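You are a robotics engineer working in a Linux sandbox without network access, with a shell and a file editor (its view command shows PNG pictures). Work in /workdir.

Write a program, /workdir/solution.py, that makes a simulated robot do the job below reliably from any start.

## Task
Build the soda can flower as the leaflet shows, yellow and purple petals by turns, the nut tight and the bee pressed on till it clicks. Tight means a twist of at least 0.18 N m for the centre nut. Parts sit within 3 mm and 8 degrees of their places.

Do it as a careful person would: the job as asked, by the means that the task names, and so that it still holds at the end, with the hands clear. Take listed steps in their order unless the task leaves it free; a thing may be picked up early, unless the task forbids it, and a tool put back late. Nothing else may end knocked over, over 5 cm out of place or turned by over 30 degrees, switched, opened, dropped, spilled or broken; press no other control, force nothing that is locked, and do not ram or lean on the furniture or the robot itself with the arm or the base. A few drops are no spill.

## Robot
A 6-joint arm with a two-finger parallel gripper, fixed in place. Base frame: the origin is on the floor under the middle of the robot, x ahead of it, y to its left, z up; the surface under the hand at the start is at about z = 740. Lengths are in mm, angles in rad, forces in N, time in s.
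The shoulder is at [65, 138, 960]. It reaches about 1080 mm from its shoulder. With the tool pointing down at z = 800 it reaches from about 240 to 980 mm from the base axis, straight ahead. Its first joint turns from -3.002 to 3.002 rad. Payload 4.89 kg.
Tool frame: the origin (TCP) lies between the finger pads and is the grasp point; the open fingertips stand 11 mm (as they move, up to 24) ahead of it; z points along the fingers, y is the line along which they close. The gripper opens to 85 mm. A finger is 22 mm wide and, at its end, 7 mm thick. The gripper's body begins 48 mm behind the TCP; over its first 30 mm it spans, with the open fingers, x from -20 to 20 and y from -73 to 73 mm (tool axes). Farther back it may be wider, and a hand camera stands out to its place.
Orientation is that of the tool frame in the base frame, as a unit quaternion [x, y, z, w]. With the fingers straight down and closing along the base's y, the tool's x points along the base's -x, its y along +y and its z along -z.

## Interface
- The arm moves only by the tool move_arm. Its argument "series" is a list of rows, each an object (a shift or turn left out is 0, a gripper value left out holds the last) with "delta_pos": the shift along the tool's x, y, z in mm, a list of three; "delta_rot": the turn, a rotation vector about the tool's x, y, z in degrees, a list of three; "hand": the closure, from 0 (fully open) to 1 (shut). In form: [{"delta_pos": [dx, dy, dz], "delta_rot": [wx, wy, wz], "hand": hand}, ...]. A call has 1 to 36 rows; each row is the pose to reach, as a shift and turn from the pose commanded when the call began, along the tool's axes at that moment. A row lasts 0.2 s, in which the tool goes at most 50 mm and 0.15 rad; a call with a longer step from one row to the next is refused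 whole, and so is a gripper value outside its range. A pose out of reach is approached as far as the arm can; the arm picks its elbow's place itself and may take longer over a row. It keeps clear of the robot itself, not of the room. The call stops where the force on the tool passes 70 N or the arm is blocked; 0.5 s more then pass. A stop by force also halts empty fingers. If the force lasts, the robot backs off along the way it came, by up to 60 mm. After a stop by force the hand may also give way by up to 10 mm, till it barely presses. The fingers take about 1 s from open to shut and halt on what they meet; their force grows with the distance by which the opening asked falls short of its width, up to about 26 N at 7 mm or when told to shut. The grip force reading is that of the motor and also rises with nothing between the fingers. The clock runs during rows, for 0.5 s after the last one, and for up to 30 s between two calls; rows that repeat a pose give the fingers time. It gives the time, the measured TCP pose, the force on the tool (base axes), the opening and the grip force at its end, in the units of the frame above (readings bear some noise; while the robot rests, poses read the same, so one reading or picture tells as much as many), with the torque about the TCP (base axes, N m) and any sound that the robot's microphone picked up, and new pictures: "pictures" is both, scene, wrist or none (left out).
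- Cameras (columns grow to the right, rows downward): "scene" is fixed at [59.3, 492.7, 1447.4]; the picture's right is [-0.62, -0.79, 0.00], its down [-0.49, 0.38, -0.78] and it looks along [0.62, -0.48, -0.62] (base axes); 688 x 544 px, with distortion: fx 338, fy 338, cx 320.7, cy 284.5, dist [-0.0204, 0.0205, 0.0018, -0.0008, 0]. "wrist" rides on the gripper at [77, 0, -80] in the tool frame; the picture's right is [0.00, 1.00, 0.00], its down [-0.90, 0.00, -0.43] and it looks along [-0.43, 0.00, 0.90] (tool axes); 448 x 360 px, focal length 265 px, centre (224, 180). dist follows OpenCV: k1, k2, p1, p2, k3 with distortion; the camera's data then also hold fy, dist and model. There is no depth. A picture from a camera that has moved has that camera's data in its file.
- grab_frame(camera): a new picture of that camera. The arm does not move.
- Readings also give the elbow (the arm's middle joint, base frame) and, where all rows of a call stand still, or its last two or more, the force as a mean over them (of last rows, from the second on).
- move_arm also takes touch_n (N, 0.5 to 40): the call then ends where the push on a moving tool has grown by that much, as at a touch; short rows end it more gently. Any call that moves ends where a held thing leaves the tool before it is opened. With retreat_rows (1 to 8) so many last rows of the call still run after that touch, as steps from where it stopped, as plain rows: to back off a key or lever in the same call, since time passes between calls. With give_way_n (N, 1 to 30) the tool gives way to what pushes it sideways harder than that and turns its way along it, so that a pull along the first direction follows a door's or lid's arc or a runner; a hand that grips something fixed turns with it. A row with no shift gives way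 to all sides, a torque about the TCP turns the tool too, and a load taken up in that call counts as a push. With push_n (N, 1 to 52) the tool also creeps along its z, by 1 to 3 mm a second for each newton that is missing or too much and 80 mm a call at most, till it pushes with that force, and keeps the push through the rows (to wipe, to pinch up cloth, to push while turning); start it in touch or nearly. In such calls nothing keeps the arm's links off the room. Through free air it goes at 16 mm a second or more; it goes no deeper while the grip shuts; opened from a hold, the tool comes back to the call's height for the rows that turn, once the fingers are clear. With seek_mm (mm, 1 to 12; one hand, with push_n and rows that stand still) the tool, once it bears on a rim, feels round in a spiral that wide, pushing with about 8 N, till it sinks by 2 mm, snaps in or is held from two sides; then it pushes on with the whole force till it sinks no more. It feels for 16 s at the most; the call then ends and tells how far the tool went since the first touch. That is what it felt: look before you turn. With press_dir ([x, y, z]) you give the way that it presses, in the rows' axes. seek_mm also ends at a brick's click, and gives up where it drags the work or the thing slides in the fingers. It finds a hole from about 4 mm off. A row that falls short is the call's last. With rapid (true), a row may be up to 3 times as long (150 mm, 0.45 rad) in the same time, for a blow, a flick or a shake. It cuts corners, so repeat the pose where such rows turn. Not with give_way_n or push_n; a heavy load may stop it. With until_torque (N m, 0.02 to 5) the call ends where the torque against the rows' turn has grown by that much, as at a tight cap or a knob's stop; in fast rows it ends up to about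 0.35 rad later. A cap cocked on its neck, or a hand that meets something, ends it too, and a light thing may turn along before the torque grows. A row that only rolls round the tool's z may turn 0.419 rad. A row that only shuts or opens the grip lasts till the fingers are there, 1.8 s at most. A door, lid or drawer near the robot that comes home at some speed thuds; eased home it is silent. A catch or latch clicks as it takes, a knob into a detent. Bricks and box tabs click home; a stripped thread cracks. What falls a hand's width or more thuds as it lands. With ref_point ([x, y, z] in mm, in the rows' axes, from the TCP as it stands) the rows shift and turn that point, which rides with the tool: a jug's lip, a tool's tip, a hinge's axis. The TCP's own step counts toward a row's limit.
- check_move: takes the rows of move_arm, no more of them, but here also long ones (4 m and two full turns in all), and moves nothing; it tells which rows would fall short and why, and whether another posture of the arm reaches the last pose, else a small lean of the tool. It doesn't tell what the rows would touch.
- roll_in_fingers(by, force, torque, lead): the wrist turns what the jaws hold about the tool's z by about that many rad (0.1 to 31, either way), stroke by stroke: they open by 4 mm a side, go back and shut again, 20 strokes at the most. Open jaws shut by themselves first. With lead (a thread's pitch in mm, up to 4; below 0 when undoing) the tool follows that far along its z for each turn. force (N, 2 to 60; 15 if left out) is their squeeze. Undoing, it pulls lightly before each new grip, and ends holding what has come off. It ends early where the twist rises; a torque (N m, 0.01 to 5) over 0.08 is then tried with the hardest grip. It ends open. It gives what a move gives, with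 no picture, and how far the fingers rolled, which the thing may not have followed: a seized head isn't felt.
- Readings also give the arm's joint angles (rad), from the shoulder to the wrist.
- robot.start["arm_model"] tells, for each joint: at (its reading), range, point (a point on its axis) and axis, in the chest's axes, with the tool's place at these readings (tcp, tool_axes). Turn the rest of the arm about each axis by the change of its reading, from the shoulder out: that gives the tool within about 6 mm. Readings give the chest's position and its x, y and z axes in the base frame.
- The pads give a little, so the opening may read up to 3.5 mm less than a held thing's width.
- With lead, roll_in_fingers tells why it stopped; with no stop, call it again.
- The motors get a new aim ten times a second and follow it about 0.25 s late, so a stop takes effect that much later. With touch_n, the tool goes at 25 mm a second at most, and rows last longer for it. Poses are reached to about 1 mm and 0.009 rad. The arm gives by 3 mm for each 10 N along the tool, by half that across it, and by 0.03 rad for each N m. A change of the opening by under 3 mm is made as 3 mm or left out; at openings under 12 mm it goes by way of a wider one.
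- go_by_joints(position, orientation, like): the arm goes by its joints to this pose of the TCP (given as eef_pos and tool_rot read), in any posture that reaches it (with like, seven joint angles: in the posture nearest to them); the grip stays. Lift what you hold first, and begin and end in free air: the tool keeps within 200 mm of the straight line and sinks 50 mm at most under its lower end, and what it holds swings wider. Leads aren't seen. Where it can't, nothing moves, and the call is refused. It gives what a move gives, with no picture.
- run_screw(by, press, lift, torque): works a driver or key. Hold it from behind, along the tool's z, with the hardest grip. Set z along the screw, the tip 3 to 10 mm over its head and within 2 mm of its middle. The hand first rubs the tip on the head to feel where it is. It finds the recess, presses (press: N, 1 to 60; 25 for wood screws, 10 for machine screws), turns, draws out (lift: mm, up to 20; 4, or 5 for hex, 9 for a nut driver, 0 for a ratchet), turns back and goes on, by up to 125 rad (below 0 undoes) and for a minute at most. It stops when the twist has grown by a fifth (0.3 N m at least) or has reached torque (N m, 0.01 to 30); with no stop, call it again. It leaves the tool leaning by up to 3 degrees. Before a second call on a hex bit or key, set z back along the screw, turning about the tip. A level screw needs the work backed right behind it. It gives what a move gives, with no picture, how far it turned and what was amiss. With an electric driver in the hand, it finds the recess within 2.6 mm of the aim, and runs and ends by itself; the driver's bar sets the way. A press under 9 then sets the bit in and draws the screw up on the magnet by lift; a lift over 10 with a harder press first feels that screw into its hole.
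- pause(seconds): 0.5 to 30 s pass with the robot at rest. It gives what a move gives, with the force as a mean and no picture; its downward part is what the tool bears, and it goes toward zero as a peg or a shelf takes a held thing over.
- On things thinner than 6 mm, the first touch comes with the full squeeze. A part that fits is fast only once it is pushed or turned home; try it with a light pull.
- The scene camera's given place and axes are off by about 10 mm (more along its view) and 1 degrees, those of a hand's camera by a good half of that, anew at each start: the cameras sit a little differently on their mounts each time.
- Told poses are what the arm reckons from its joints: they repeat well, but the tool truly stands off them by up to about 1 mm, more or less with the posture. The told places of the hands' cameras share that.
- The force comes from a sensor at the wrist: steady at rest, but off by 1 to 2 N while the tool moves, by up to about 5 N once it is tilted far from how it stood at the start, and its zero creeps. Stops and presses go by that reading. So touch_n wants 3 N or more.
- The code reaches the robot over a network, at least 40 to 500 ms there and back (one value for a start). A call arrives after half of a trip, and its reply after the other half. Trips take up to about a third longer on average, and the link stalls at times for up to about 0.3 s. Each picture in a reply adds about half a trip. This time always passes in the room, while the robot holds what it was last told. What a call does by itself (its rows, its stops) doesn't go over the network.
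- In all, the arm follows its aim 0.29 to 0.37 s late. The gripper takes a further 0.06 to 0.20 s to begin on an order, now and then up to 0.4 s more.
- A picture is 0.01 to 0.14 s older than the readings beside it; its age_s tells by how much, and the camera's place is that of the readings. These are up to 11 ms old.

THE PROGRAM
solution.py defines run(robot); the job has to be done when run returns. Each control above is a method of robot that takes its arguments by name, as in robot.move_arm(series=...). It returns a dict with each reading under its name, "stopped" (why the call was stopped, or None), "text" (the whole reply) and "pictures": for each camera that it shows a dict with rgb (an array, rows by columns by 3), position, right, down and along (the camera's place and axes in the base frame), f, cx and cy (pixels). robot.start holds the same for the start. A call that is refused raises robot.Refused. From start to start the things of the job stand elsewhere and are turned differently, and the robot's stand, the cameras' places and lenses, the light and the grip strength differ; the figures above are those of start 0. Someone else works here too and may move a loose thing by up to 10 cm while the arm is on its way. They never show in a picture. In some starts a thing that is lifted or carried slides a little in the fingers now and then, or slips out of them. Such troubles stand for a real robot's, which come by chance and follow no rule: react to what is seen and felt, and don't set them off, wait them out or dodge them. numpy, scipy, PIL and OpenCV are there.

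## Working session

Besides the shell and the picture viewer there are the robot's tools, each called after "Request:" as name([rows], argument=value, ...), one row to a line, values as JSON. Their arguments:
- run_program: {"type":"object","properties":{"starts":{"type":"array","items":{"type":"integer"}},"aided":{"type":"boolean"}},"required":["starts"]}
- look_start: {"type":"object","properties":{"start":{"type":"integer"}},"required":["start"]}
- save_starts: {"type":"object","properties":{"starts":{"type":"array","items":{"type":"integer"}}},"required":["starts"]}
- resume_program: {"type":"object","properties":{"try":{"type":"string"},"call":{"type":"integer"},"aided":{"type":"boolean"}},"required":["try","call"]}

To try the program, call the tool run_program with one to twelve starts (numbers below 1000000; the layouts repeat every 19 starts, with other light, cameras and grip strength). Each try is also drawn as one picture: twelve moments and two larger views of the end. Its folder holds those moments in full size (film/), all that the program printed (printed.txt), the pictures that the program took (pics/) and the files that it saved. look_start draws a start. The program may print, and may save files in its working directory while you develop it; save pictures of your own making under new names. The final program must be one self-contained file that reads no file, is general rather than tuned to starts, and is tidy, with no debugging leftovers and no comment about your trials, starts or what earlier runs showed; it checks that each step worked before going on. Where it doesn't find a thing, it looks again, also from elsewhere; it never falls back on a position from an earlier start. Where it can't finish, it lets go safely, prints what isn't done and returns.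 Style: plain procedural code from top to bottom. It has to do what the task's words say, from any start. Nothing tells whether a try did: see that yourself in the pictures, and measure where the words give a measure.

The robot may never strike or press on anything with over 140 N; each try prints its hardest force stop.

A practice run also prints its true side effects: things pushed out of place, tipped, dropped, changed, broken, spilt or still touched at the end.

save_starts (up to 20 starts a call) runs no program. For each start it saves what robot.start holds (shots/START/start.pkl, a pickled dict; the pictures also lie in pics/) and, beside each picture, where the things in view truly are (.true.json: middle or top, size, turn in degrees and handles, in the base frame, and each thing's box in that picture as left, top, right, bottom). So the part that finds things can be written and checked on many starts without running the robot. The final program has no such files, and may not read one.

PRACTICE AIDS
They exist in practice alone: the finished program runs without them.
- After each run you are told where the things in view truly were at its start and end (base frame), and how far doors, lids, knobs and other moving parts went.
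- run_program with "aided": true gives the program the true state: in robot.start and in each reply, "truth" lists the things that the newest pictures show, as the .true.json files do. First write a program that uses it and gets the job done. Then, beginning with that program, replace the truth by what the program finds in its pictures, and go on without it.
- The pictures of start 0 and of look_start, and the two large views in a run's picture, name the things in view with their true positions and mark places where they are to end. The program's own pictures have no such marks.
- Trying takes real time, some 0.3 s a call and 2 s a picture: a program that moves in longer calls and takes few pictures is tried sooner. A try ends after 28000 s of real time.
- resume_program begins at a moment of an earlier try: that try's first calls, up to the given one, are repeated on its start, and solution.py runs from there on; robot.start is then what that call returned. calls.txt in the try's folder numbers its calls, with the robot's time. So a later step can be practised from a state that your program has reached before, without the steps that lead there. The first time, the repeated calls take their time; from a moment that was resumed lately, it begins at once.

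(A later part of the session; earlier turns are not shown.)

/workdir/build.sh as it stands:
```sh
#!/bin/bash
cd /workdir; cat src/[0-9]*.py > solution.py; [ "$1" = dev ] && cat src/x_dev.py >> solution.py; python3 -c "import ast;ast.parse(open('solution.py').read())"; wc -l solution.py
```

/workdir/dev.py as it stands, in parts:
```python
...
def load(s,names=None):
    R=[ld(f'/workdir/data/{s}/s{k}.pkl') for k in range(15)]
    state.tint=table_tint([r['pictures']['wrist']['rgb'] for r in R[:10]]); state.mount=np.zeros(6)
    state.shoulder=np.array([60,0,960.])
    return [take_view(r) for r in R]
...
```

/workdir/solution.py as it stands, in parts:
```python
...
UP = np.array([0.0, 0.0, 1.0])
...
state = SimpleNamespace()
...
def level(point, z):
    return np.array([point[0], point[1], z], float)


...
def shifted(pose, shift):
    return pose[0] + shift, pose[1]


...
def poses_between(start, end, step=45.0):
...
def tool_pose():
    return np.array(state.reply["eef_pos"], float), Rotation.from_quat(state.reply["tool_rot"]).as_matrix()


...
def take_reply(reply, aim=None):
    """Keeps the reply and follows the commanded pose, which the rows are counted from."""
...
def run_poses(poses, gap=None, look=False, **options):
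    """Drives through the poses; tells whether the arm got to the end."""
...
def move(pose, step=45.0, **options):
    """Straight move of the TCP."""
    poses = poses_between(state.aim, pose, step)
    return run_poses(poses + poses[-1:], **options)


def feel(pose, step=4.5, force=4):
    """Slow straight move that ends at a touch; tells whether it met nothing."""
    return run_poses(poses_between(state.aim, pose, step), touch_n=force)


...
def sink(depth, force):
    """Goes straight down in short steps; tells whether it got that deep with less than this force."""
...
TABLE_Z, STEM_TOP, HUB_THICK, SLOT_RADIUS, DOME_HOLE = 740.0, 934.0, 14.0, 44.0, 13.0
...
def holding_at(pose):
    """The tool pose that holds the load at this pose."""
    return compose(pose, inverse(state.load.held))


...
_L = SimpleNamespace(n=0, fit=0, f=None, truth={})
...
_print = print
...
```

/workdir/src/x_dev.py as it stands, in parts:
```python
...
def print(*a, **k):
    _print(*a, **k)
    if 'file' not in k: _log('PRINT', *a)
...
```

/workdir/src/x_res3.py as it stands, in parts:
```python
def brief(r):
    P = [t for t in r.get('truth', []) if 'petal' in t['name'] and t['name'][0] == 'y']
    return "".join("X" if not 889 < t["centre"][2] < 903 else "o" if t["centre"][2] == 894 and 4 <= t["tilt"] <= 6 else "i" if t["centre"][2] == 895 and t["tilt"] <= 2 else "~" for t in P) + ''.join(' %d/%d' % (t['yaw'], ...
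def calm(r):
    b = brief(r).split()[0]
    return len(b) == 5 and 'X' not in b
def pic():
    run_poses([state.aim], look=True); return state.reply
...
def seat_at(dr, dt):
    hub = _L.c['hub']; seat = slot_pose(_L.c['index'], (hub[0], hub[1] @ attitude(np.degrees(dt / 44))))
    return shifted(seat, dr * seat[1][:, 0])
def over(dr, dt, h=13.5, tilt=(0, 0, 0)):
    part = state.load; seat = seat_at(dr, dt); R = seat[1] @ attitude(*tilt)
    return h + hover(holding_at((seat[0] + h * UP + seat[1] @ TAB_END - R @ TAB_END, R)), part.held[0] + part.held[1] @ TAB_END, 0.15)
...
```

```bash
cd /workdir && cat t42.py; python3 - <<'E'
import pickle,glob
r=pickle.load(open(sorted(glob.glob('runs/037_start8/r*.pkl'))[-1],'rb'))
for t in r['truth']: print(t)
E
ls runs | tr '\n' ' ' | cut -c1-3000
```

```text
import sys,re,glob,pickle,numpy as np
# timeline of petals on the hub from all saved replies
for d in sys.argv[1:]:
    print('==',d); last=None
    L={int(l.split()[0][1:]):l.strip() for l in open(d+'/log.txt') if l.startswith('    #')}
    for f in sorted(glob.glob(d+'/r*.pkl'),key=lambda f:int(f.split('/r')[-1][:-4])):
        r=pickle.load(open(f,'rb')); n=int(f.split('/r')[-1][:-4]); T=r.get('truth',[])
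        h=[t for t in T if 'hub' in t['name'] and t['centre'][2]>880 and t['centre'][2]<897]
        if not h: continue
        h=h[0]; P=[t for t in T if 'petal' in t['name'] and np.hypot(*(np.array(t['centre'])-h['centre'])[:2])<100 and t['centre'][2]>780]
        s={round((t['yaw']-h['yaw'])%360/36)%10:(t['centre'][2],t['tilt']) for t in P if t['centre'][2]<900 or r['finger_gap']>15}
        if last and (abs(last[0]-h['yaw'])>1.5 or any(k in last[1] and (abs(last[1][k][0]-v[0])>1 or abs(last[1][k][1]-v[1])>1) for k,v in s.items())):
            f=lambda s:' '.join('%d:%d/%d'%(k,v[0]-894,v[1]) for k,v in sorted(s.items()))
            print(' #%d->%d'%(last[2],n),'yaw',last[0],h['yaw'],'|',f(last[1]),'|',f(s),'| thuds',[m for m in range(last[2]+1,n+1) if 'thud' in L[m]])
        last=(h['yaw'],s,n)
{'name': 'stem stand', 'centre': [657.0, -150.0, 837.0], 'size': [132.0, 132.0, 194.0], 'yaw': 90.0, 'tilt': 0, 'foot_top_z': [740.0, 934.0]}
{'name': 'bamboo spacer', 'centre': [656.0, -150.0, 800.0], 'size': [17.0, 17.0, 16.0], 'yaw': 178.0, 'tilt': 0, 'foot_top_z': [792.0, 808.0]}
{'name': 'collar with leaves', 'centre': [656.0, -151.0, 843.0], 'size': [136.0, 28.0, 13.0], 'yaw': 163.0, 'tilt': 0, 'foot_top_z': [836.0, 849.0]}
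{'name': 'bamboo spacer', 'centre': [656.0, -151.0, 828.0], 'size': [17.0, 17.0, 16.0], 'yaw': -41.0, 'tilt': 0, 'foot_top_z': [820.0, 836.0]}
{'name': 'collar with leaves', 'centre': [656.0, -151.0, 815.0], 'size': [136.0, 28.0, 13.0], 'yaw': -11.0, 'tilt': 0, 'foot_top_z': [808.0, 821.0]}
{'name': 'bamboo spacer', 'centre': [656.0, -151.0, 856.0], 'size': [17.0, 17.0, 16.0], 'yaw': 79.0, 'tilt': 0, 'foot_top_z': [848.0, 864.0]}
{'name': 'five-pointed calyx', 'centre': [657.0, -154.0, 872.0], 'size': [73.0, 76.0, 16.0], 'yaw': -83.0, 'tilt': 0, 'foot_top_z': [864.0, 880.0]}
{'name': 'slotted hub', 'centre': [657.0, -150.0, 893.0], 'size': [109.0, 109.0, 26.0], 'yaw': -86.0, 'tilt': 0, 'foot_top_z': [880.0, 906.0]}
{'name': 'can bottom dome', 'centre': [656.0, -150.0, 902.0], 'size': [53.0, 53.0, 16.0], 'yaw': 167.0, 'tilt': 0, 'foot_top_z': [894.0, 909.0]}
{'name': 'yellow petal', 'centre': [583.0, -132.0, 894.0], 'size': [76.0, 32.0, 29.0], 'yaw': 166.0, 'tilt': 5, 'foot_top_z': [876.0, 912.0]}
{'name': 'yellow petal', 'centre': [706.0, -209.0, 894.0], 'size': [76.0, 32.0, 29.0], 'yaw': -50.0, 'tilt': 5, 'foot_top_z': [876.0, 912.0]}
{'name': 'yellow petal', 'centre': [727.0, -122.0, 896.0], 'size': [76.0, 32.0, 29.0], 'yaw': 22.0, 'tilt': 1, 'foot_top_z': [880.0, 911.0]}
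{'name': 'yellow petal', 'centre': [651.0, -75.0, 896.0], 'size': [76.0, 32.0, 29.0], 'yaw': 94.0, 'tilt': 1, 'foot_top_z': [880.0, 911.0]}
{'name': 'yellow petal', 'centre': [617.0, -214.0, 896.0], 'size': [76.0, 32.0, 29.0], 'yaw': -122.0, 'tilt': 1, 'foot_top_z': [880.0, 911.0]}
{'name': 'purple petal', 'centre': [697.0, -86.0, 896.0], 'size': [76.0, 32.0, 29.0], 'yaw': 58.0, 'tilt': 1, 'foot_top_z': [880.0, 911.0]}
{'name': 'purple petal', 'centre': [587.0, -179.0, 896.0], 'size': [76.0, 32.0, 29.0], 'yaw': -158.0, 'tilt': 1, 'foot_top_z': [880.0, 911.0]}
002_start1 003_start0 004_start13 005_start13 006_start13 007_start13 008_start13 009_start13 010_start13 011_start13 012_start13 013_start13 014_start13 016_start0 016_start1 016_start2 016_start3 016_start4 016_start5 016_start6 016_start7 016_start8 016_start9 017_start10 017_start11 017_start12 017_start13 017_start14 017_start15 017_start16 017_start17 017_start18 018_start4 018_start6 018_start8 019_start15 019_start25 019_start27 019_start3 019_start6 019_start8 020_start8 021_start0 021_start1 021_start2 021_start3 021_start4 021_start5 022_start0 022_start1 022_start10 022_start12 022_start13 022_start15 022_start16 022_start2 022_start3 022_start4 022_start6 022_start8 023_start20 023_start21 023_start22 023_start24 023_start26 023_start29 023_start31 023_start32 023_start34 023_start36 023_start44 023_start46 024_start6 024_start8 025_start4 025_start44 025_start46 025_start8 026_start44 027_start44 028_start44 029_start44 030_start44 031_start44 031_start8 032_start44 032_start8 033_start11 033_start14 033_start18 033_start9 034_start11 035_start39 035_start41 035_start43 035_start45 035_start47 035_start48 035_start49 035_start52 035_start53 035_start54 035_start55 035_start56 036_start0 036_start8 037_start4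 037_start8 038_start0 038_start12 038_start13 038_start24 038_start29 038_start31 038_start4 038_start44 038_start53 038_start8 039_start8 040_start8 041_start8 042_start8 043_start8 044_start8 045_start8 046_start4 047_start4 048_start4 049_start4 050_start4 051_start8 052_start8 053_start8 
```

```bash
cd /workdir && cat > t60.py <<'E'
import sys,glob,pickle,numpy as np,collections
# distribution of seated tilts and the fate of upright petals
C=collections.Counter(); 
for d in sys.argv[1:]:
    hist=[]
    for f in sorted(glob.glob(d+'/r*.pkl'),key=lambda f:int(f.split('/r')[-1][:-4])):
        r=pickle.load(open(f,'rb')); n=int(f.split('/r')[-1][:-4]); T=r.get('truth',[])
        h=[t for t in T if 'hub' in t['name'] and 880<t['centre'][2]<897]
        if not h: continue
        h=h[0]; near=np.hypot(r['eef_pos'][0]-h['centre'][0],r['eef_pos'][1]-h['centre'][1])<60 and r['finger_gap']<15 and r['eef_pos'][2]<950
        P=[t for t in T if 'petal' in t['name'] and 65<np.hypot(*(np.array(t['centre'])-h['centre'])[:2])<85 and 885<t['centre'][2]<900]
        if near: continue
        hist.append((n,h['yaw'],[(t['yaw'],t['centre'][2],t['tilt']) for t in P],[t for t in T if 'petal' in t['name']]))
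    tr={}; ref=None; 
    for n,hy,P,_ in hist:
        for y,z,t in P:
            k=round((y-hy)%360/36)%10
            tr.setdefault(k,[])
            if not tr[k] or tr[k][-1][1]!=t: tr[k].append([n,t,n])
            tr[k][-1][2]=n
    if tr: print(d[5:], 'last',hist[-1][0],' | '.join('%d: '%k+' '.join('%d@%d-%d'%(t,n,m) for n,t,m in v) for k,v in sorted(tr.items()) if any(t<3 for _,t,_ in v)))
    for v in tr.values(): C[v[0][1]]+=1
print(sorted(C.items()))
E
python3 t60.py runs/018* runs/019* runs/022* runs/025* runs/035* runs/037* runs/038* 2>&1 | cut -c1-330
```

```text
018_start4 last 423 4: 5@308-327 2@337-337 5@339-395 7@405-409 | 6: 5@280-327 2@337-337 5@339-381 7@391-409 5@420-423 | 8: 5@294-327 2@337-337 5@339-381 7@391-395 5@405-409 3@419-423
018_start6 last 378 
018_start8 last 429 
019_start15 last 359 4: 1@219-257
019_start25 last 299 
019_start27 last 359 
019_start6 last 299 
019_start8 last 273 1: 5@130-203 6@218-221 7@235-255 2@270-273 | 7: 5@200-203 1@218-221 5@235-273
022_start0 last 469 3: 5@220-309 3@321-321 1@323-330 5@339-347 10@356-357 8@362-379 7@384-401 6@406-445 5@450-467
022_start1 last 415 6: 5@191-216 1@230-236 5@249-294 6@305-310 5@324-329 | 8: 5@267-329 1@340-345
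022_start12 last 365 1: 5@179-320 2@328-328 | 3: 5@214-320 1@328-328 5@329-365
022_start13 last 405 3: 2@229-229 5@231-313 | 5: 5@196-313 3@323-323 2@325-328 5@341-350 6@359-367 4@377-405
022_start15 last 558 4: 5@357-496 2@501-501 1@507-507 5@513-558 | 6: 5@325-496 2@501-501 1@507-507 5@513-551 1@558-558 | 8: 5@376-496 1@501-551 2@558-558
022_start16 last 494 
022_start3 last 413 2: 5@279-305 6@318-323 5@335-377 2@388-398 5@405-413 | 6: 5@299-323 1@335-341 5@355-360 2@372-377
022_start4 last 371 
022_start8 last 370 
025_start4 last 459 
025_start44 last 400 1: 4@257-318 5@326-388 2@398-398 5@399-400 | 4: 2@398-398 4@399-400 | 5: 5@281-388 2@398-398 1@399-400
025_start46 last 443 
025_start8 last 424 
035_start39 last 492 
035_start41 last 853 0: 5@203-266 1@274-274 5@679-853
035_start43 last 494 
035_start45 last 928 5: 5@241-477 2@488-773 5@785-928 | 9: 5@264-477 2@487-487 5@809-928
035_start47 last 546 3: 8@275-292 1@298-298 5@459-546 | 7: 5@298-298 0@299-299 5@300-546 | 9: 5@254-292 3@298-298 2@299-299 5@300-546
035_start49 last 542 
035_start53 last 481 
035_start54 last 471 3: 5@373-441 2@451-471
035_start55 last 477 0: 2@218-340 | 6: 5@192-365 1@366-366 5@368-477
035_start56 last 421 
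037_start4 last 632 4: 2@169-187 1@200-218 5@230-632 | 6: 2@263-275 5@277-632 | 8: 2@200-218 1@295-605
037_start8 last 579 3: 1@221-579 | 4: 1@521-579 | 5: 1@263-579 | 8: 1@477-579 | 9: 1@183-579
038_start0 last 707 1: 1@262-403 5@417-419 6@430-459 5@476-707 | 3: 1@190-403 19@417-419 16@430-526 5@537-613 6@631-653 4@670-672 5@689-707 | 7: 4@225-403 5@417-419 1@430-583 5@593-672 6@689-691 5@705-707 | 9: 5@334-403 2@417-507 1@524-526 2@537-583 5@593-613 1@631-653 5@670-672 2@689-707
038_start12 last 758 1: 2@298-316 1@329-396 5@406-408 6@421-423 1@433-477 2@494-512 5@522-583 3@600-602 7@616-700 6@717-719 5@736-758 | 3: 1@264-378 | 5: 1@329-378 5@394-396 6@406-408 5@421-758 | 7: 1@233-378 5@394-408
038_start13 last 741 1: 1@297-394 5@408-433 1@449-540 5@559-741 | 3: 1@233-394 | 5: 1@361-394 5@408-594 13@608-669 12@684-741 | 7: 1@264-394 | 9: 1@329-394
038_start24 last 481 1: 1@250-331 5@345-347 7@362-382 5@396-433 4@452-454 5@466-481 | 3: 1@280-331 | 5: 1@219-237 5@250-382 6@396-398 5@413-481 | 7: 1@311-331
038_start29 last 678 1: 2@236-314 1@330-344 5@361-375 6@377-377 5@387-392 2@404-455 1@465-504 5@521-647 2@660-662 5@676-678 | 3: 1@330-344 5@361-620 4@631-662 5@676-678 | 7: 1@265-344 | 9: 2@294-344
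038_start31 last 430 1: 1@259-348 | 5: 1@297-348 5@364-430 | 7: 1@190-348 4@364-366 5@376-400 | 9: 1@327-348
038_start4 last 673 0: 1@309-329 5@344-415 6@426-448 5@459-498 8@508-510 7@524-532 5@544-673 | 2: 1@243-329 5@344-498 6@508-532 | 6: 1@278-329 5@344-366 | 8: 1@210-329 5@344-498 9@508-532 6@544-564 5@580-661 6@671-673
038_start44 last 634 1: 2@205-223 5@239-533 7@544-546 4@562-564 5@583-606 18@618-620 9@632-634 | 5: 2@272-336 6@353-409 5@419-634 | 7: 1@239-257 4@272-336 5@353-409 11@419-452 5@464-533 6@544-546 5@562-564
038_start53 last 693 1: 1@258-382 5@394-676 6@691-693 | 3: 1@195-382 6@394-409 5@423-676 6@691-693 | 7: 1@225-382 | 9: 1@290-382
038_start8 last 451 1: 1@384-451 | 3: 2@246-339 1@353-451 | 7: 1@353-451
[(1, 37), (2, 12), (3, 2), (4, 17), (5, 185), (6, 3), (7, 3), (8, 1), (9, 1), (11, 1), (17, 1)]
```

```bash
cd /workdir; cat src/x_res3.py; cat src/x_exp8.py; sed -n '/^STEP 1 purple/,$p' runs/038_start4/log.txt | head -60 | cut -c1-200; ls runs/038_start4/ck*
```

```text
def brief(r):
    P = [t for t in r.get('truth', []) if 'petal' in t['name'] and t['name'][0] == 'y']
    return "".join("X" if not 889 < t["centre"][2] < 903 else "o" if t["centre"][2] == 894 and 4 <= t["tilt"] <= 6 else "i" if t["centre"][2] == 895 and t["tilt"] <= 2 else "~" for t in P) + ''.join(' %d/%d' % (t['yaw'], t['tilt']) for t in r.get('truth', []) if 'hub' in t['name'])
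def calm(r):
    b = brief(r).split()[0]
    return len(b) == 5 and 'X' not in b
def pic():
    run_poses([state.aim], look=True); return state.reply
def glide(depth, speed):
    n = int(np.ceil(abs(depth) / speed / 0.2))
    for b in range(0, n, 36):
        m = min(36, n - b)
        run_poses([shifted(state.aim, -depth / n * (k + 1) * UP) for k in range(m)])
def _run(robot):
    import glob
    q = open('/workdir/queue.txt').read().split('\n'); open('/workdir/queue.txt', 'w').write('\n'.join(q[1:]))
    d = '/workdir/runs/038_start' + _os.getcwd().split('start')[-1]
    c = _L.c = _pk.load(open(d + '/cyc.pkl', 'rb'))[0]
    vars(state).update(_pk.load(open([f for f in sorted(glob.glob(d + '/ck*')) if int(f[-7:-4]) < c['A']][-1], 'rb')))
    state.robot = robot
    take_reply(robot.pause(seconds=0.5))
    part = state.load = state.loose.pop([p.kind for p in state.loose].index('purple'))
    part.held = part.gripped = c['held']
    _print(q[0]); exec(q[0])
def seat_at(dr, dt):
    hub = _L.c['hub']; seat = slot_pose(_L.c['index'], (hub[0], hub[1] @ attitude(np.degrees(dt / 44))))
    return shifted(seat, dr * seat[1][:, 0])
def over(dr, dt, h=13.5, tilt=(0, 0, 0)):
    part = state.load; seat = seat_at(dr, dt); R = seat[1] @ attitude(*tilt)
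    return h + hover(holding_at((seat[0] + h * UP + seat[1] @ TAB_END - R @ TAB_END, R)), part.held[0] + part.held[1] @ TAB_END, 0.15)
def cycles(speed, first, step, count=8, radial=0, stop=1.2, tilt=(0, 0, 0)):
    for k in range(count):
        h = over(radial, first + k * step, tilt=tilt)
        sink(h - stop, 9) if speed == 0 else glide(h - stop, speed)
        B = pic()
        glide(stop - h, speed * 2 or 10)
        C = pic()
        _print(brief(B), brief(C) if brief(C) != brief(B) else '', end=' | ')
        if not calm(C): break
def full(r):
    return ' '.join('%s%d/%d/%d' % (t['name'][0], t['centre'][2] % 100, t['tilt'], t['yaw']) for t in r.get('truth', []) if t['centre'][2] > 850 and t['name'][0] != 'p' or 'yellow' in t['name'])
def onset(dr, dt, step=0.5, count=26):
    h = over(dr, dt); last = None
    for k in range(count):
        run_poses([shifted(state.aim, -s * step * UP) for s in (.25, .5, .75, 1)], look=True)
        now = full(state.reply)
        if now != last: _print(k, 'tip %.1f' % (compose(tool_pose(), state.load.held)[0][2] - 11.7 - seat_at(0, 0)[0][2]), now, 'H' * ('heard' in state.reply['text']))
        last = now
        if not calm(state.reply): break

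_set = set_petal
def set_petal(part):
    if part.kind == 'yellow': return _set(part)
    rng = np.random.default_rng(int(_os.getcwd().split('start')[-1])); out = []
    def pic():
        run_poses([state.aim], look=True); _poll('x', state.reply); return _L.n
    loads = []
    for k in range(22):
        try:
            index, seat = best_place(places_for('purple'), 0, lambda i: rng.random())
            if k % 6 == 0:
                for angle in (0, -50, 50):
                    pose = shifted(seat, 55 * spoke(36 * index + angle + heading(hub_pose()[1][:, 0])) + 62 * UP)
                    if place_room(part.kind, holding_at(pose), scenery()) > 5:
                        show_load(pose); loads.append(_L.n)
            ahead = holding_at(seat)[1][:, 0]; ns = []; views = []
            for shift in (40 * UP - 72 * ahead, 30 * UP):
                views = line_up(shifted(slot_pose(index, hub_pose()), shift), views); ns.append(_L.n)
            if np.linalg.norm(part.held[0] - part.gripped[0]) > 1.3: break
            seat = slot_pose(index, hub_pose())
            dr, dt = [(0, 0), (0, 0), (0, .55), (0, -.55), (0, .9), (0, -.9), (.9, 0), (-.9, 0)][rng.integers(8)]
            mode = rng.integers(2); n0 = _L.n
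            height = 13.5 + hover(holding_at(shifted(seat, 13.5 * UP + seat[1] @ [dr, dt, 0])), part.held[0] + part.held[1] @ TAB_END, 0.2)
            A = pic()
            ok = sink(height - 0.9, 2.0) if mode == 0 else run_poses([shifted(state.aim, -s * (height - 0.9) * UP) for s in (.3, .6, .85, 1, 1)])
            B = pic()
            run_poses([shifted(state.aim, s * (height - 0.9) * UP) for s in (.3, .6, .85, 1, 1)])
            C = pic()
            move(shifted(state.aim, 25 * UP))
            out.append(dict(index=index, dr=dr, dt=dt, mode=mode, ns=ns, A=A, B=B, C=C, ok=ok, held=part.held, gripped=part.gripped, hub=hub_pose(), loads=list(loads), hov=A - n0 - 2, built=dict(state.built), stand=state.stand))
            _log('CYCLE', k, index, dr, dt, mode, ok)
            _pk.dump(out, open('cyc.pkl', 'wb'))
        except Setback as e:
            _log('CYCLE fail', e); break
    state.load = None
    raise Stuck('end of experiment')
STEP 1 purple #311
 pick purple (646.4 113.1 759.5)(0.0 3.2 -2.5)
    #312 661s move  (684.6 109.8 842.0) (80 -6 0) F (0.6 0.2 -0.2) g 85.1 PIC 
    #313 667s move  (651.2 116.6 851.7) (-90 -3 -3) F (0.8 -0.3 -0.4) g 60.5 PIC 
   fit63 share 0.93 (646.5 113.3 759.6)(0.3 3.3 -1.4) moved (0.1 0.2 0.2) (1.1 0.2 0.2)
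   fit64 share 0.93 (646.5 113.3 759.7)(0.3 3.4 -1.5) moved (0.4 -0.1 -0.1) (2.0 -0.0 0.6)
  recheck 0.96 
    #314 669s move  (652.4 116.0 851.8) (-90 -2 -3) F (0.8 -0.1 -1.1) g 18.9  
    #315 671s move  (650.2 114.2 813.6) (-90 -2 -3) F (-0.3 0.3 -0.7) g 18.9 PIC 
   fit65 share 0.93 (646.7 113.6 759.5)(0.1 3.2 0.4) moved (0.1 0.3 -0.1) (1.8 -0.1 -0.3)
   fit66 share 0.93 (646.7 113.6 759.5)(0.1 3.2 0.3) moved (0.4 0.0 -0.2) (2.6 0.1 0.3)
  recheck 0.97 
    #316 673s move T (648.1 113.5 791.6) (-90 0 -3) F (0.4 0.7 0.4) g 18.9  
    #317 675s move  (648.1 113.5 791.7) (-90 0 -3) F (0.7 1.0 0.6) g 12.8  
    #318 677s move  (649.1 113.6 807.7) (-90 0 -3) F (0.4 0.2 -1.3) g 12.8  
    #319 678s move  (649.3 112.5 838.1) (-90 0 -3) F (0.7 0.3 -1.0) g 12.8  
    #320 683s move  (711.3 -241.3 985.9) (-168 0 -0) F (1.0 0.1 0.0) g 12.8  
    #321 684s move  (711.3 -241.2 985.9) (-168 0 -0) F (0.7 0.0 0.2) g 12.8 PIC 
  held before (-0.0 0.0 32.2)(89.8 -0.2 0.1)
  held after  (-0.1 0.3 32.1)(89.4 -0.5 -0.2) 0.87 0.87
    #322 686s move  (666.7 -230.6 986.5) (-167 0 -1) F (1.0 0.0 -0.6) g 12.8  
    #323 688s move  (666.9 -230.6 986.4) (-167 0 -1) F (0.9 0.1 -0.4) g 12.8 PIC 
  held after  (-0.1 0.3 32.1)(89.4 -0.5 -0.2) 0.84 0.87
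    #324 689s move  (749.5 -212.4 987.1) (-167 0 -0) F (0.1 0.0 -0.3) g 12.8  
    #325 690s move  (749.3 -212.5 987.3) (-167 0 -0) F (-0.2 -0.4 -0.5) g 12.8 PIC 
  held after  (-0.1 0.3 32.1)(89.4 -0.5 -0.2) 0.87 0.87
    #326 693s move  (631.0 -202.6 964.9) (-167 0 -1) F (0.8 0.5 0.1) g 12.8  
    #327 694s move  (631.0 -202.6 964.9) (-167 0 -1) F (0.7 0.4 -0.4) g 12.8 PIC 
  held after  (-0.1 0.3 32.2)(89.3 -0.5 -0.3) 0.89 0.89
  track True (692.1 -143.6 878.4)(29.7 0.0 0.0) truth slotted  (692.0 -144.0 892.0) yaw 102.0 tilt 0
    #328 697s move  (701.2 -186.9 954.7) (-167 0 -1) F (0.4 -0.4 0.1) g 12.8  
    #329 698s move  (701.1 -186.9 954.8) (-167 0 -1) F (0.1 -0.5 0.6) g 12.8 PIC 
  held after  (-0.1 0.3 32.2)(89.3 -0.5 -0.3) 0.65 0.89
  track True (692.1 -143.7 878.8)(29.9 0.0 0.0) truth slotted  (692.0 -144.0 892.0) yaw 102.0 tilt 0
    #330 700s move  (701.1 -186.9 943.8) (-167 0 -1) F (0.9 0.1 -0.5) g 12.8  
    #331 702s move  (701.7 -186.8 938.4) (-167 0 -1) F (0.4 -0.2 -0.1) g 12.8  
    #332 703s move  (701.7 -186.8 938.4) (-167 0 -1) F (0.5 -0.2 -0.5) g 12.8 PIC 
   POLL x 703.3 y101:895/1 y-43:895/1 y173:895/1 y-114:894/5 y30:895/1 [([692.0, -144.0, 892.0], 102.0, 0)]
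    #333 705s move  (701.7 -186.7 936.3) (-167 0 -1) F (0.4 0.2 -0.8) g 12.8  
    #334 706s move  (702.0 -186.9 933.9) (-167 0 -1) F (0.8 -0.1 -0.3) g 12.8  
    #335 708s move  (701.9 -186.7 932.0) (-167 0 -1) F (0.6 0.1 -0.5) g 12.8   heard: thud
    #336 709s move  (701.6 -186.7 929.8) (-167 0 -1) F (1.0 -0.2 -0.2) g 12.8  
    #337 710s move  (701.6 -186.7 927.7) (-167 0 -1) F (0.2 0.4 -0.1) g 12.8  
    #338 712s move  (701.9 -186.7 925.9) (-167 0 -1) F (0.7 0.2 -0.4) g 12.8  
    #339 713s move  (701.9 -186.7 926.0) (-167 0 -1) F (0.5 0.4 -0.8) g 12.8 PIC 
   POLL x 713.0 y102:894/5 y-41:894/5 y174:894/5 y30:894/5 [([693.0, -144.0, 892.0], 102.0, 0)]
    #340 715s move  (701.7 -186.6 938.2) (-167 0 -1) F (0.5 0.4 -1.7) g 12.8  
    #341 716s move  (701.8 -186.7 938.2) (-167 0 -1) F (0.6 0.2 -1.4) g 12.8 PIC 
   POLL x 716.2 y102:894/5 y-41:894/5 y174:894/5 y30:894/5 [([693.0, -143.0, 892.0], 102.0, 0)]
    #342 718s move  (701.5 -186.7 963.0) (-167 0 -1) F (0.5 0.0 -0.7) g 12.8  
CYCLE 0 7 0 0.55 0 True
    #343 726s move  (707.3 -60.3 963.9) (48 0 -1) F (1.1 0.7 -0.4) g 12.8  
    #344 727s move  (707.2 -60.2 964.0) (48 0 -1) F (0.9 0.6 -0.6) g 12.8 PIC 
  held after  (-0.1 0.3 32.2)(89.3 -0.5 -0.3) 0.64 0.89
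  track True (692.1 -143.4 878.7)(30.3 0.0 0.0) truth slotted  (693.0 -143.0 892.0) yaw 102.0 tilt 0
    #345 730s move  (660.1 -114.6 954.7) (49 1 -1) F (0.5 -0.2 -0.5) g 12.8  
    #346 731s move  (660.1 -114.5 954.7) (49 1 -1) F (0.4 -0.1 -0.5) g 12.8 PIC 
  held after  (-0.1 0.3 32.2)(89.3 -0.5 -0.3) 0.31 0.89
  track True (692.2 -143.5 878.7)(30.5 0.0 0.0) truth slotted  (693.0 -143.0 892.0) yaw 102.0 tilt 0
    #347 733s move  (658.6 -113.7 944.4) (49 1 -1) F (0.7 0.2 -0.1) g 12.8  
runs/038_start4/ck022.pkl
runs/038_start4/ck038.pkl
runs/038_start4/ck055.pkl
runs/038_start4/ck072.pkl
runs/038_start4/ck089.pkl
runs/038_start4/ck107.pkl
runs/038_start4/ck125.pkl
runs/038_start4/ck149.pkl
runs/038_start4/ck179.pkl
runs/038_start4/ck212.pkl
runs/038_start4/ck245.pkl
runs/038_start4/ck280.pkl
runs/038_start4/ck311.pkl
```

```bash
cd /workdir && cat > src/x_res5.py <<'E'

def touch(top, R, force=3, step=1.5):
    part = state.load
    move(holding_at((top + 16 * UP, R)), step=12)
    rest = np.array(state.robot.pause(seconds=0.5)['wrist_force'])
    feel(holding_at((top + 9 * UP, R)), step=step, force=force)
    z0 = tool_pose()[0][2]; f0 = state.reply['wrist_force'][2] - rest[2]
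    r = take_reply(state.robot.pause(seconds=0.5))
    _print('%.1f/%.1f>%.1f/%.1f' % (z0, f0, r['eef_pos'][2], r['wrist_force'][2] - rest[2]), end=' ')
    move(shifted(state.aim, 8 * UP), step=4)
    _print(brief(pic()), end=' | ')
def stem_touches(count, **k):
    R = seat_at(0, 0)[1]
    move(shifted(state.aim, 30 * UP))
    for _ in range(count): touch(level(_L.c['hub'][0], STEM_TOP), R, **k)
def nudges(depth, offsets, bias):
    h = over(0, bias); side = seat_at(0, 0)[1][:, 1]
    sink(h - 11.7 + depth, 9); _print(brief(pic()), end=' : '); p0 = state.aim
    for o in offsets:
        run_poses(poses_between(state.aim, shifted(p0, o * side), 0.3))
        _print(brief(pic()), end=' | ')
        if not calm(state.reply): break
E
./build.sh dev; cat src/x_res3.py src/x_res5.py >> solution.py
cat > queue.txt <<'E'
stem_touches(5); stem_touches(4, step=0.5); stem_touches(3, force=6)
nudges(2.5, (1.5, -1.5, 2.5, -2.5, 3, -3), -0.1)
nudges(2.5, (-1.5, 1.5, -2.5, 2.5, -3, 3), -0.3)
E
```

```text
1702 solution.py
```

Request:
resume_program(try="038_start4", call=329, aided=true)

```text
start 4: the program ran to its end; ended at 818 s after 76 calls; force stops 0; side effects: flower purple3 is still touched; picture: runs/054_start4/film.png
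truly, at the start (base frame, mm): stem stand middle [693.0, -144.0, 837.0], turned 83.0 degrees; bamboo spacer middle [532.0, -134.0, 748.0], turned -162.0 degrees; collar with leaves middle [301.0, -270.0, 747.0], turned 49.0 degrees; bamboo spacer middle [524.0, -38.0, 748.0], turned 160.0 degrees; collar with leaves middle [642.0, -391.0, 747.0], turned 92.0 degrees; bamboo spacer middle [485.0, -20.0, 748.0], turned 130.0 degrees; five-pointed calyx middle [779.0, -450.0, 748.0], turned -16.0 degrees; slotted hub middle [536.0, -324.0, 753.0], turned 83.0 degrees; can bottom dome middle [538.0, -476.0, 748.0], turned -124.0 degrees; yellow petal middle [572.0, 230.0, 761.0], turned -2.0 degrees; yellow petal middle [571.0, 188.0, 761.0], turned -2.0 degrees; yellow petal middle [569.0, 146.0, 761.0], turned -2.0 degrees; yellow petal middle [463.0, 79.0, 743.0], turned -109.0 degrees; yellow petal middle [567.0, 62.0, 761.0], turned -2.0 degrees; purple petal middle [761.0, 248.0, 743.0], turned 4.0 degrees; purple petal middle [679.0, 197.0, 761.0], turned 0.0 degrees
truly, at the end (base frame, mm): stem stand middle [693.0, -144.0, 837.0], turned 83.0 degrees; bamboo spacer middle [692.0, -144.0, 800.0], turned -127.0 degrees; collar with leaves middle [692.0, -144.0, 842.0], turned 174.0 degrees; bamboo spacer middle [692.0, -144.0, 828.0], turned 161.0 degrees; collar with leaves middle [693.0, -144.0, 814.0], turned 174.0 degrees; slotted hub middle [692.0, -144.0, 892.0], turned 102.0 degrees; can bottom dome middle [538.0, -476.0, 748.0], turned -124.0 degrees; yellow petal middle [677.0, -71.0, 895.0], turned 101.0 degrees; yellow petal middle [748.0, -195.0, 895.0], turned -43.0 degrees; yellow petal middle [617.0, -136.0, 895.0], turned 173.0 degrees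; yellow petal middle [661.0, -214.0, 894.0], turned -114.0 degrees; yellow petal middle [757.0, -106.0, 895.0], turned 30.0 degrees; purple petal middle [761.0, 248.0, 743.0], turned 4.0 degrees; purple petal middle [679.0, 197.0, 761.0], turned 0.0 degrees; purple petal middle [679.0, 155.0, 761.0], turned 0.0 degrees; purple petal middle [699.0, -175.0, 955.0], turned -78.0 degrees
stem_touches(5); stem_touches(4, step=0.5); stem_touches(3, force=6)
977.6/0.5>977.6/0.5 iiioi 102/0 | 977.7/1.0>977.7/0.6 iiioi 102/0 | 977.4/0.7>977.4/0.1 iiioi 102/0 | 977.5/0.8>977.5/0.5 iiioi 102/0 | 977.5/0.9>977.5/0.5 iiioi 102/0 | 977.5/1.1>977.5/0.9 iiioi 102/0 | 977.6/0.8>977.6/0.4 iiioi 102/0 | 977.6/0.7>977.6/0.2 iiioi 102/0 | 977.4/0.4>977.4/0.2 iiioi 102/0 | 977.5/5.0>977.5/4.4 iiioi 102/0 | 977.5/0.1>977.5/-0.4 iiioi 102/0 | 977.4/4.8>977.4/4.8 iiioi 102/0 | calls 76 time 818.1
```

Request:
resume_program(try="038_start4", call=329, aided=true)

```text
start 4: the program ran to its end; ended at 744 s after 21 calls; force stops 0; side effects: flower purple3 is still touched; picture: runs/055_start4/film.png
truly, at the start (base frame, mm): stem stand middle [693.0, -144.0, 837.0], turned 83.0 degrees; bamboo spacer middle [532.0, -134.0, 748.0], turned -162.0 degrees; collar with leaves middle [301.0, -270.0, 747.0], turned 49.0 degrees; bamboo spacer middle [524.0, -38.0, 748.0], turned 160.0 degrees; collar with leaves middle [642.0, -391.0, 747.0], turned 92.0 degrees; bamboo spacer middle [485.0, -20.0, 748.0], turned 130.0 degrees; five-pointed calyx middle [779.0, -450.0, 748.0], turned -16.0 degrees; slotted hub middle [536.0, -324.0, 753.0], turned 83.0 degrees; can bottom dome middle [538.0, -476.0, 748.0], turned -124.0 degrees; yellow petal middle [572.0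, 230.0, 761.0], turned -2.0 degrees; yellow petal middle [571.0, 188.0, 761.0], turned -2.0 degrees; yellow petal middle [569.0, 146.0, 761.0], turned -2.0 degrees; yellow petal middle [463.0, 79.0, 743.0], turned -109.0 degrees; yellow petal middle [567.0, 62.0, 761.0], turned -2.0 degrees; purple petal middle [761.0, 248.0, 743.0], turned 4.0 degrees; purple petal middle [679.0, 197.0, 761.0], turned 0.0 degrees
truly, at the end (base frame, mm): stem stand middle [693.0, -144.0, 837.0], turned 83.0 degrees; bamboo spacer middle [692.0, -144.0, 800.0], turned -125.0 degrees; collar with leaves middle [692.0, -144.0, 842.0], turned 177.0 degrees; bamboo spacer middle [692.0, -144.0, 828.0], turned 164.0 degrees; collar with leaves middle [693.0, -145.0, 814.0], turned 177.0 degrees; five-pointed calyx middle [696.0, -145.0, 871.0], turned -8.0 degrees; slotted hub middle [692.0, -144.0, 892.0], turned 99.0 degrees; can bottom dome middle [538.0, -476.0, 748.0], turned -124.0 degrees; yellow petal middle [681.0, -70.0, 895.0], turned 98.0 degrees; yellow petal middle [745.0, -198.0, 895.0], turned -46.0 degrees; yellow petal middle [618.0, -132.0, 895.0], turned 170.0 degrees; yellow petal middle [657.0, -212.0, 894.0], turned -117.0 degrees; yellow petal middle [759.0, -110.0, 895.0], turned 27.0 degrees; purple petal middle [761.0, 248.0, 743.0], turned 4.0 degrees; purple petal middle [679.0, 197.0, 761.0], turned 0.0 degrees; purple petal middle [679.0, 155.0, 761.0], turned 0.0 degrees
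nudges(2.5, (1.5, -1.5, 2.5, -2.5, 3, -3), -0.1)
iiioi 102/0 : ii~oi 102/0 | iiioi 101/0 | ii~oi 103/0 | i~ioi 100/0 | ii~oi 105/0 | iiioi 99/0 | calls 21 time 743.5
```

Request:
resume_program(try="038_start4", call=329, aided=true)

```text
start 4: the program ran to its end; ended at 717 s after 11 calls; force stops 0; side effects: flower purple3 is still touched; picture: runs/056_start4/film.png
truly, at the start (base frame, mm): stem stand middle [693.0, -144.0, 837.0], turned 83.0 degrees; bamboo spacer middle [532.0, -134.0, 748.0], turned -162.0 degrees; collar with leaves middle [301.0, -270.0, 747.0], turned 49.0 degrees; bamboo spacer middle [524.0, -38.0, 748.0], turned 160.0 degrees; collar with leaves middle [642.0, -391.0, 747.0], turned 92.0 degrees; bamboo spacer middle [485.0, -20.0, 748.0], turned 130.0 degrees; five-pointed calyx middle [779.0, -450.0, 748.0], turned -16.0 degrees; slotted hub middle [536.0, -324.0, 753.0], turned 83.0 degrees; can bottom dome middle [538.0, -476.0, 748.0], turned -124.0 degrees; yellow petal middle [572.0, 230.0, 761.0], turned -2.0 degrees; yellow petal middle [571.0, 188.0, 761.0], turned -2.0 degrees; yellow petal middle [569.0, 146.0, 761.0], turned -2.0 degrees; yellow petal middle [463.0, 79.0, 743.0], turned -109.0 degrees; yellow petal middle [567.0, 62.0, 761.0], turned -2.0 degrees; purple petal middle [761.0, 248.0, 743.0], turned 4.0 degrees; purple petal middle [679.0, 197.0, 761.0], turned 0.0 degrees
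truly, at the end (base frame, mm): stem stand middle [693.0, -144.0, 837.0], turned 83.0 degrees; bamboo spacer middle [692.0, -144.0, 800.0], turned -127.0 degrees; collar with leaves middle [692.0, -144.0, 842.0], turned 174.0 degrees; bamboo spacer middle [692.0, -144.0, 828.0], turned 161.0 degrees; collar with leaves middle [693.0, -144.0, 814.0], turned 174.0 degrees; five-pointed calyx middle [696.0, -144.0, 871.0], turned -7.0 degrees; slotted hub middle [692.0, -144.0, 892.0], turned 101.0 degrees; can bottom dome middle [538.0, -476.0, 748.0], turned -124.0 degrees; yellow petal middle [678.0, -69.0, 894.0], turned 100.0 degrees; yellow petal middle [748.0, -196.0, 894.0], turned -43.0 degrees; yellow petal middle [617.0, -134.0, 894.0], turned 173.0 degrees; yellow petal middle [660.0, -213.0, 894.0], turned -115.0 degrees; yellow petal middle [740.0, -71.0, 777.0], turned -122.0 degrees; purple petal middle [761.0, 248.0, 743.0], turned 4.0 degrees; purple petal middle [679.0, 197.0, 761.0], turned 0.0 degrees; purple petal middle [679.0, 155.0, 761.0], turned 0.0 degrees
nudges(2.5, (-1.5, 1.5, -2.5, 2.5, -3, 3), -0.3)
~~~~~ 102/1 : ~~o~X 101/0 | calls 11 time 716.6
```

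```bash
cd /workdir
for d in 049 050; do cat runs/${d}_start4/printed.txt | cut -c1-220 | head -30; done; grep -E '^    #' runs/056_start4/log.txt | cut -c1-120;  grep -E '^    #' runs/055_start4/log.txt | cut -c1-120
```

```text
onset(0, 1.0)
0 tip 0.9 f71/0/-7 s92/0/102 y95/1/101 y95/1/-43 y95/1/173 y94/5/-114 y95/1/30 
4 tip -0.9 f71/0/-7 s92/0/102 y96/1/101 y95/1/-43 y96/1/173 y94/5/-114 y95/2/30 
5 tip -0.9 f71/0/-6 s92/0/102 y95/1/102 y95/1/-43 y95/1/173 y94/5/-114 y95/1/30 
6 tip -2.1 f71/0/-6 s92/1/103 y96/1/102 y94/2/-42 y96/1/173 y93/5/-113 y95/2/31 
7 tip -2.2 s92/0/103 y95/1/102 y95/1/-42 y95/1/174 y94/5/-113 y95/1/31 
8 tip -3.1 s92/0/103 y95/1/103 y95/1/-42 y95/1/174 y94/5/-113 y95/1/31 
calls 31 time 756.5
onset(0, -1.0)
0 tip 1.4 s92/0/102 y95/1/101 y95/1/-43 y95/1/173 y94/5/-114 y95/1/30 
4 tip -0.7 f71/0/-7 s92/0/102 y95/1/101 y95/1/-43 y95/1/173 y94/5/-114 y95/1/30 
5 tip -1.6 s92/0/102 y95/1/101 y95/1/-43 y95/1/173 y94/5/-114 y95/1/30 
6 tip -1.6 f71/0/-7 s92/0/102 y95/1/101 y95/1/-43 y95/1/173 y94/5/-114 y95/1/30 
8 tip -2.5 f71/0/-7 s92/0/102 y95/1/101 y95/1/-43 y95/1/172 y94/5/-114 y95/1/30 
20 tip -8.7 f71/0/-7 s92/0/102 y95/1/101 y95/1/-43 y95/1/173 y94/5/-114 y95/1/30 
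calls 32 time 758.4
    #1 700s paus  (701.2 -186.8 954.6) (-167 0 -1) F (0.4 -0.4 -0.1) g 12.8  
    #2 701s move  (701.0 -186.6 943.8) (-168 0 -0) F (0.5 0.4 -0.7) g 12.8  
    #3 703s move  (700.9 -186.8 938.4) (-168 0 -0) F (0.8 -0.4 0.3) g 12.8  
    #4 705s move  (700.9 -186.7 938.3) (-168 0 -0) F (0.3 0.2 -0.6) g 12.8  
    #5 707s move  (700.7 -186.6 938.1) (-168 0 -0) F (0.8 0.1 0.0) g 12.8  
    #6 709s move  (701.0 -186.4 938.3) (-168 0 -0) F (0.9 -0.3 0.1) g 12.8  
    #7 710s move  (700.9 -186.4 936.6) (-168 0 -0) F (1.0 0.4 0.5) g 12.8  
    #8 712s move  (701.0 -186.4 934.5) (-168 0 -0) F (0.5 0.4 -0.3) g 12.8  
    #9 713s move  (700.9 -186.4 934.5) (-168 0 -0) F (0.5 0.3 -0.4) g 12.8 PIC 
    #10 715s move  (699.9 -186.7 934.4) (-168 0 -0) F (0.9 0.8 -0.4) g 12.8  
    #11 717s move  (699.9 -186.6 934.4) (-168 0 -0) F (0.6 0.6 -0.4) g 12.8 PIC 
    #1 700s paus  (701.2 -186.8 954.6) (-167 0 -1) F (0.4 -0.4 -0.1) g 12.8  
    #2 701s move  (701.0 -186.6 943.8) (-168 0 -0) F (0.5 0.4 -0.7) g 12.8  
    #3 703s move  (701.0 -186.8 938.4) (-168 0 -0) F (0.8 -0.4 0.3) g 12.8  
    #4 705s move  (700.9 -186.7 938.3) (-168 0 -0) F (0.1 0.0 -0.5) g 12.8  
    #5 707s move  (701.4 -186.4 938.7) (-168 0 -0) F (1.2 0.4 -0.1) g 12.8  
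    #6 709s move  (701.0 -186.6 938.3) (-168 0 -0) F (0.8 -0.4 -0.2) g 12.8  
    #7 710s move  (701.1 -186.8 936.3) (-168 0 -0) F (1.0 0.4 0.4) g 12.8  
    #8 712s move  (701.1 -186.8 934.2) (-168 0 -0) F (0.5 0.7 -0.9) g 12.8  
    #9 713s move  (701.1 -186.8 934.3) (-168 0 -0) F (0.5 0.6 -1.0) g 12.8 PIC 
    #10 715s move  (702.1 -186.4 934.2) (-168 0 -0) F (0.6 0.8 -0.6) g 12.8  
    #11 717s move  (702.0 -186.4 934.2) (-168 0 -0) F (0.2 0.6 -0.6) g 12.8 PIC 
    #12 720s move  (700.2 -187.0 934.2) (-168 0 -0) F (0.7 0.5 -0.8) g 12.8  
    #13 721s move  (700.2 -187.0 934.2) (-168 0 -0) F (0.8 0.6 -0.9) g 12.8 PIC 
    #14 724s move  (703.1 -186.4 934.3) (-168 0 -0) F (0.7 0.2 -0.9) g 12.8  
    #15 726s move  (703.1 -186.4 934.3) (-168 0 -0) F (0.6 -0.1 -0.9) g 12.8 PIC 
    #16 730s move  (698.8 -186.7 934.5) (-168 0 -0) F (1.1 0.2 -0.6) g 12.8  
    #17 731s move  (698.8 -186.7 934.4) (-168 0 -0) F (1.1 0.1 -0.5) g 12.8 PIC 
    #18 736s move  (704.3 -186.3 933.4) (-168 0 -0) F (0.2 -0.5 -0.5) g 12.8  
    #19 737s move  (704.3 -186.3 933.4) (-168 0 -0) F (-0.1 -0.6 -0.8) g 12.8 PIC 
    #20 742s move  (698.2 -187.1 934.5) (-168 0 -0) F (0.8 0.1 -0.7) g 12.8  
    #21 744s move  (698.2 -187.1 934.5) (-168 0 -0) F (0.6 0.0 -0.7) g 12.8 PIC 
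```

```bash
cd /workdir && cat t50.py; for d in 046 047 048 051 ; do cat runs/${d}_start*/printed.txt | cut -c1-220 | head -8; done
```

```text
from dev import *
out=[]
for d in sorted(glob.glob('runs/038_start*')):
    try: cyc=pickle.load(open(d+'/cyc.pkl','rb'))
    except Exception: continue
    S=d.split('start')[1]
    for k,c in enumerate(cyc):
        V={n:rv('038/'+S,c[n]) for n in 'ABC'}
        P={n:[(int(t['yaw']),int(t['centre'][2]),int(t['tilt'])) for t in V[n].truth if 'yellow' in t['name'] and t['centre'][2]>780] for n in V}
        if not c['ok'] or not all(892<=z<=896 and t<=7 for n in 'AC' for y,z,t in P[n]) or len(P['A'])!=len(P['C']): continue
        state.built=c['built']; state.stand=c['stand']; state.load=SimpleNamespace(kind='purple',held=c['held'])
        hub=c['hub']; seat=slot_pose(c['index'],hub); F={}
        free=[i for i in range(10) if i not in c['built']]
        for n in 'AC':
            sp=in_the_way(V[n]); sp=sp[sp[:,2]>hub[0][2]+9]
            o=unblocked(lambda e:hub_outline(e,free),hub,sp)
            F[n]=fit_pose(o,hub,[V[n]],[2,2,0.01,0.01,0.01,3],reaches=(4,3,2,1.5))
        dl=(slot_pose(c['index'],F['C'][1])[0]-slot_pose(c['index'],F['A'][1])[0])@seat[1]
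        a=(slot_pose(c['index'],F['A'][1])[0]-seat[0])@seat[1]
        tip={n:(lambda rel:rel[0]+rel[1]@TAB_END)(compose(inverse(seat),compose((V[n].p,V[n].R),c['held']))) for n in 'ABC'}
        side=np.sign(c['held'][1][0,1])
        out.append(dict(S=S,k=k,dr=c['dr'],dt=c['dt'],tip=tip,dl=dl,a=a,side=side,sh=(F['A'][0],F['C'][0]),index=c['index']))
        print(S,k,'s%d %+d'%(c['index'],side),'cmd',c['dr'],c['dt'],'tipA %5.2f %5.2f B %5.2f %5.2f'%(*tip['A'][:2],*tip['B'][:2]),'| moved %5.2f %5.2f | A-fit %5.2f %5.2f'%(*dl[:2],*a[:2]),'%.2f'%F['A'][0])
pickle.dump(out,open('t50.pkl','wb'))
cycles(0, 0.7, 0.4)
oo~oX 103/0  | calls 15 time 722.1
cycles(0.5, 0.7, 0.4)
iiioi 103/0  | oooXX 103/0  | calls 24 time 802.4
cycles(0.5, -0.7, -0.4)
iiioi 102/0  | X~Xoo 100/0  | calls 24 time 802.9
n 5: oooXX -104/0 | lost
calls 29 time 712.4
```

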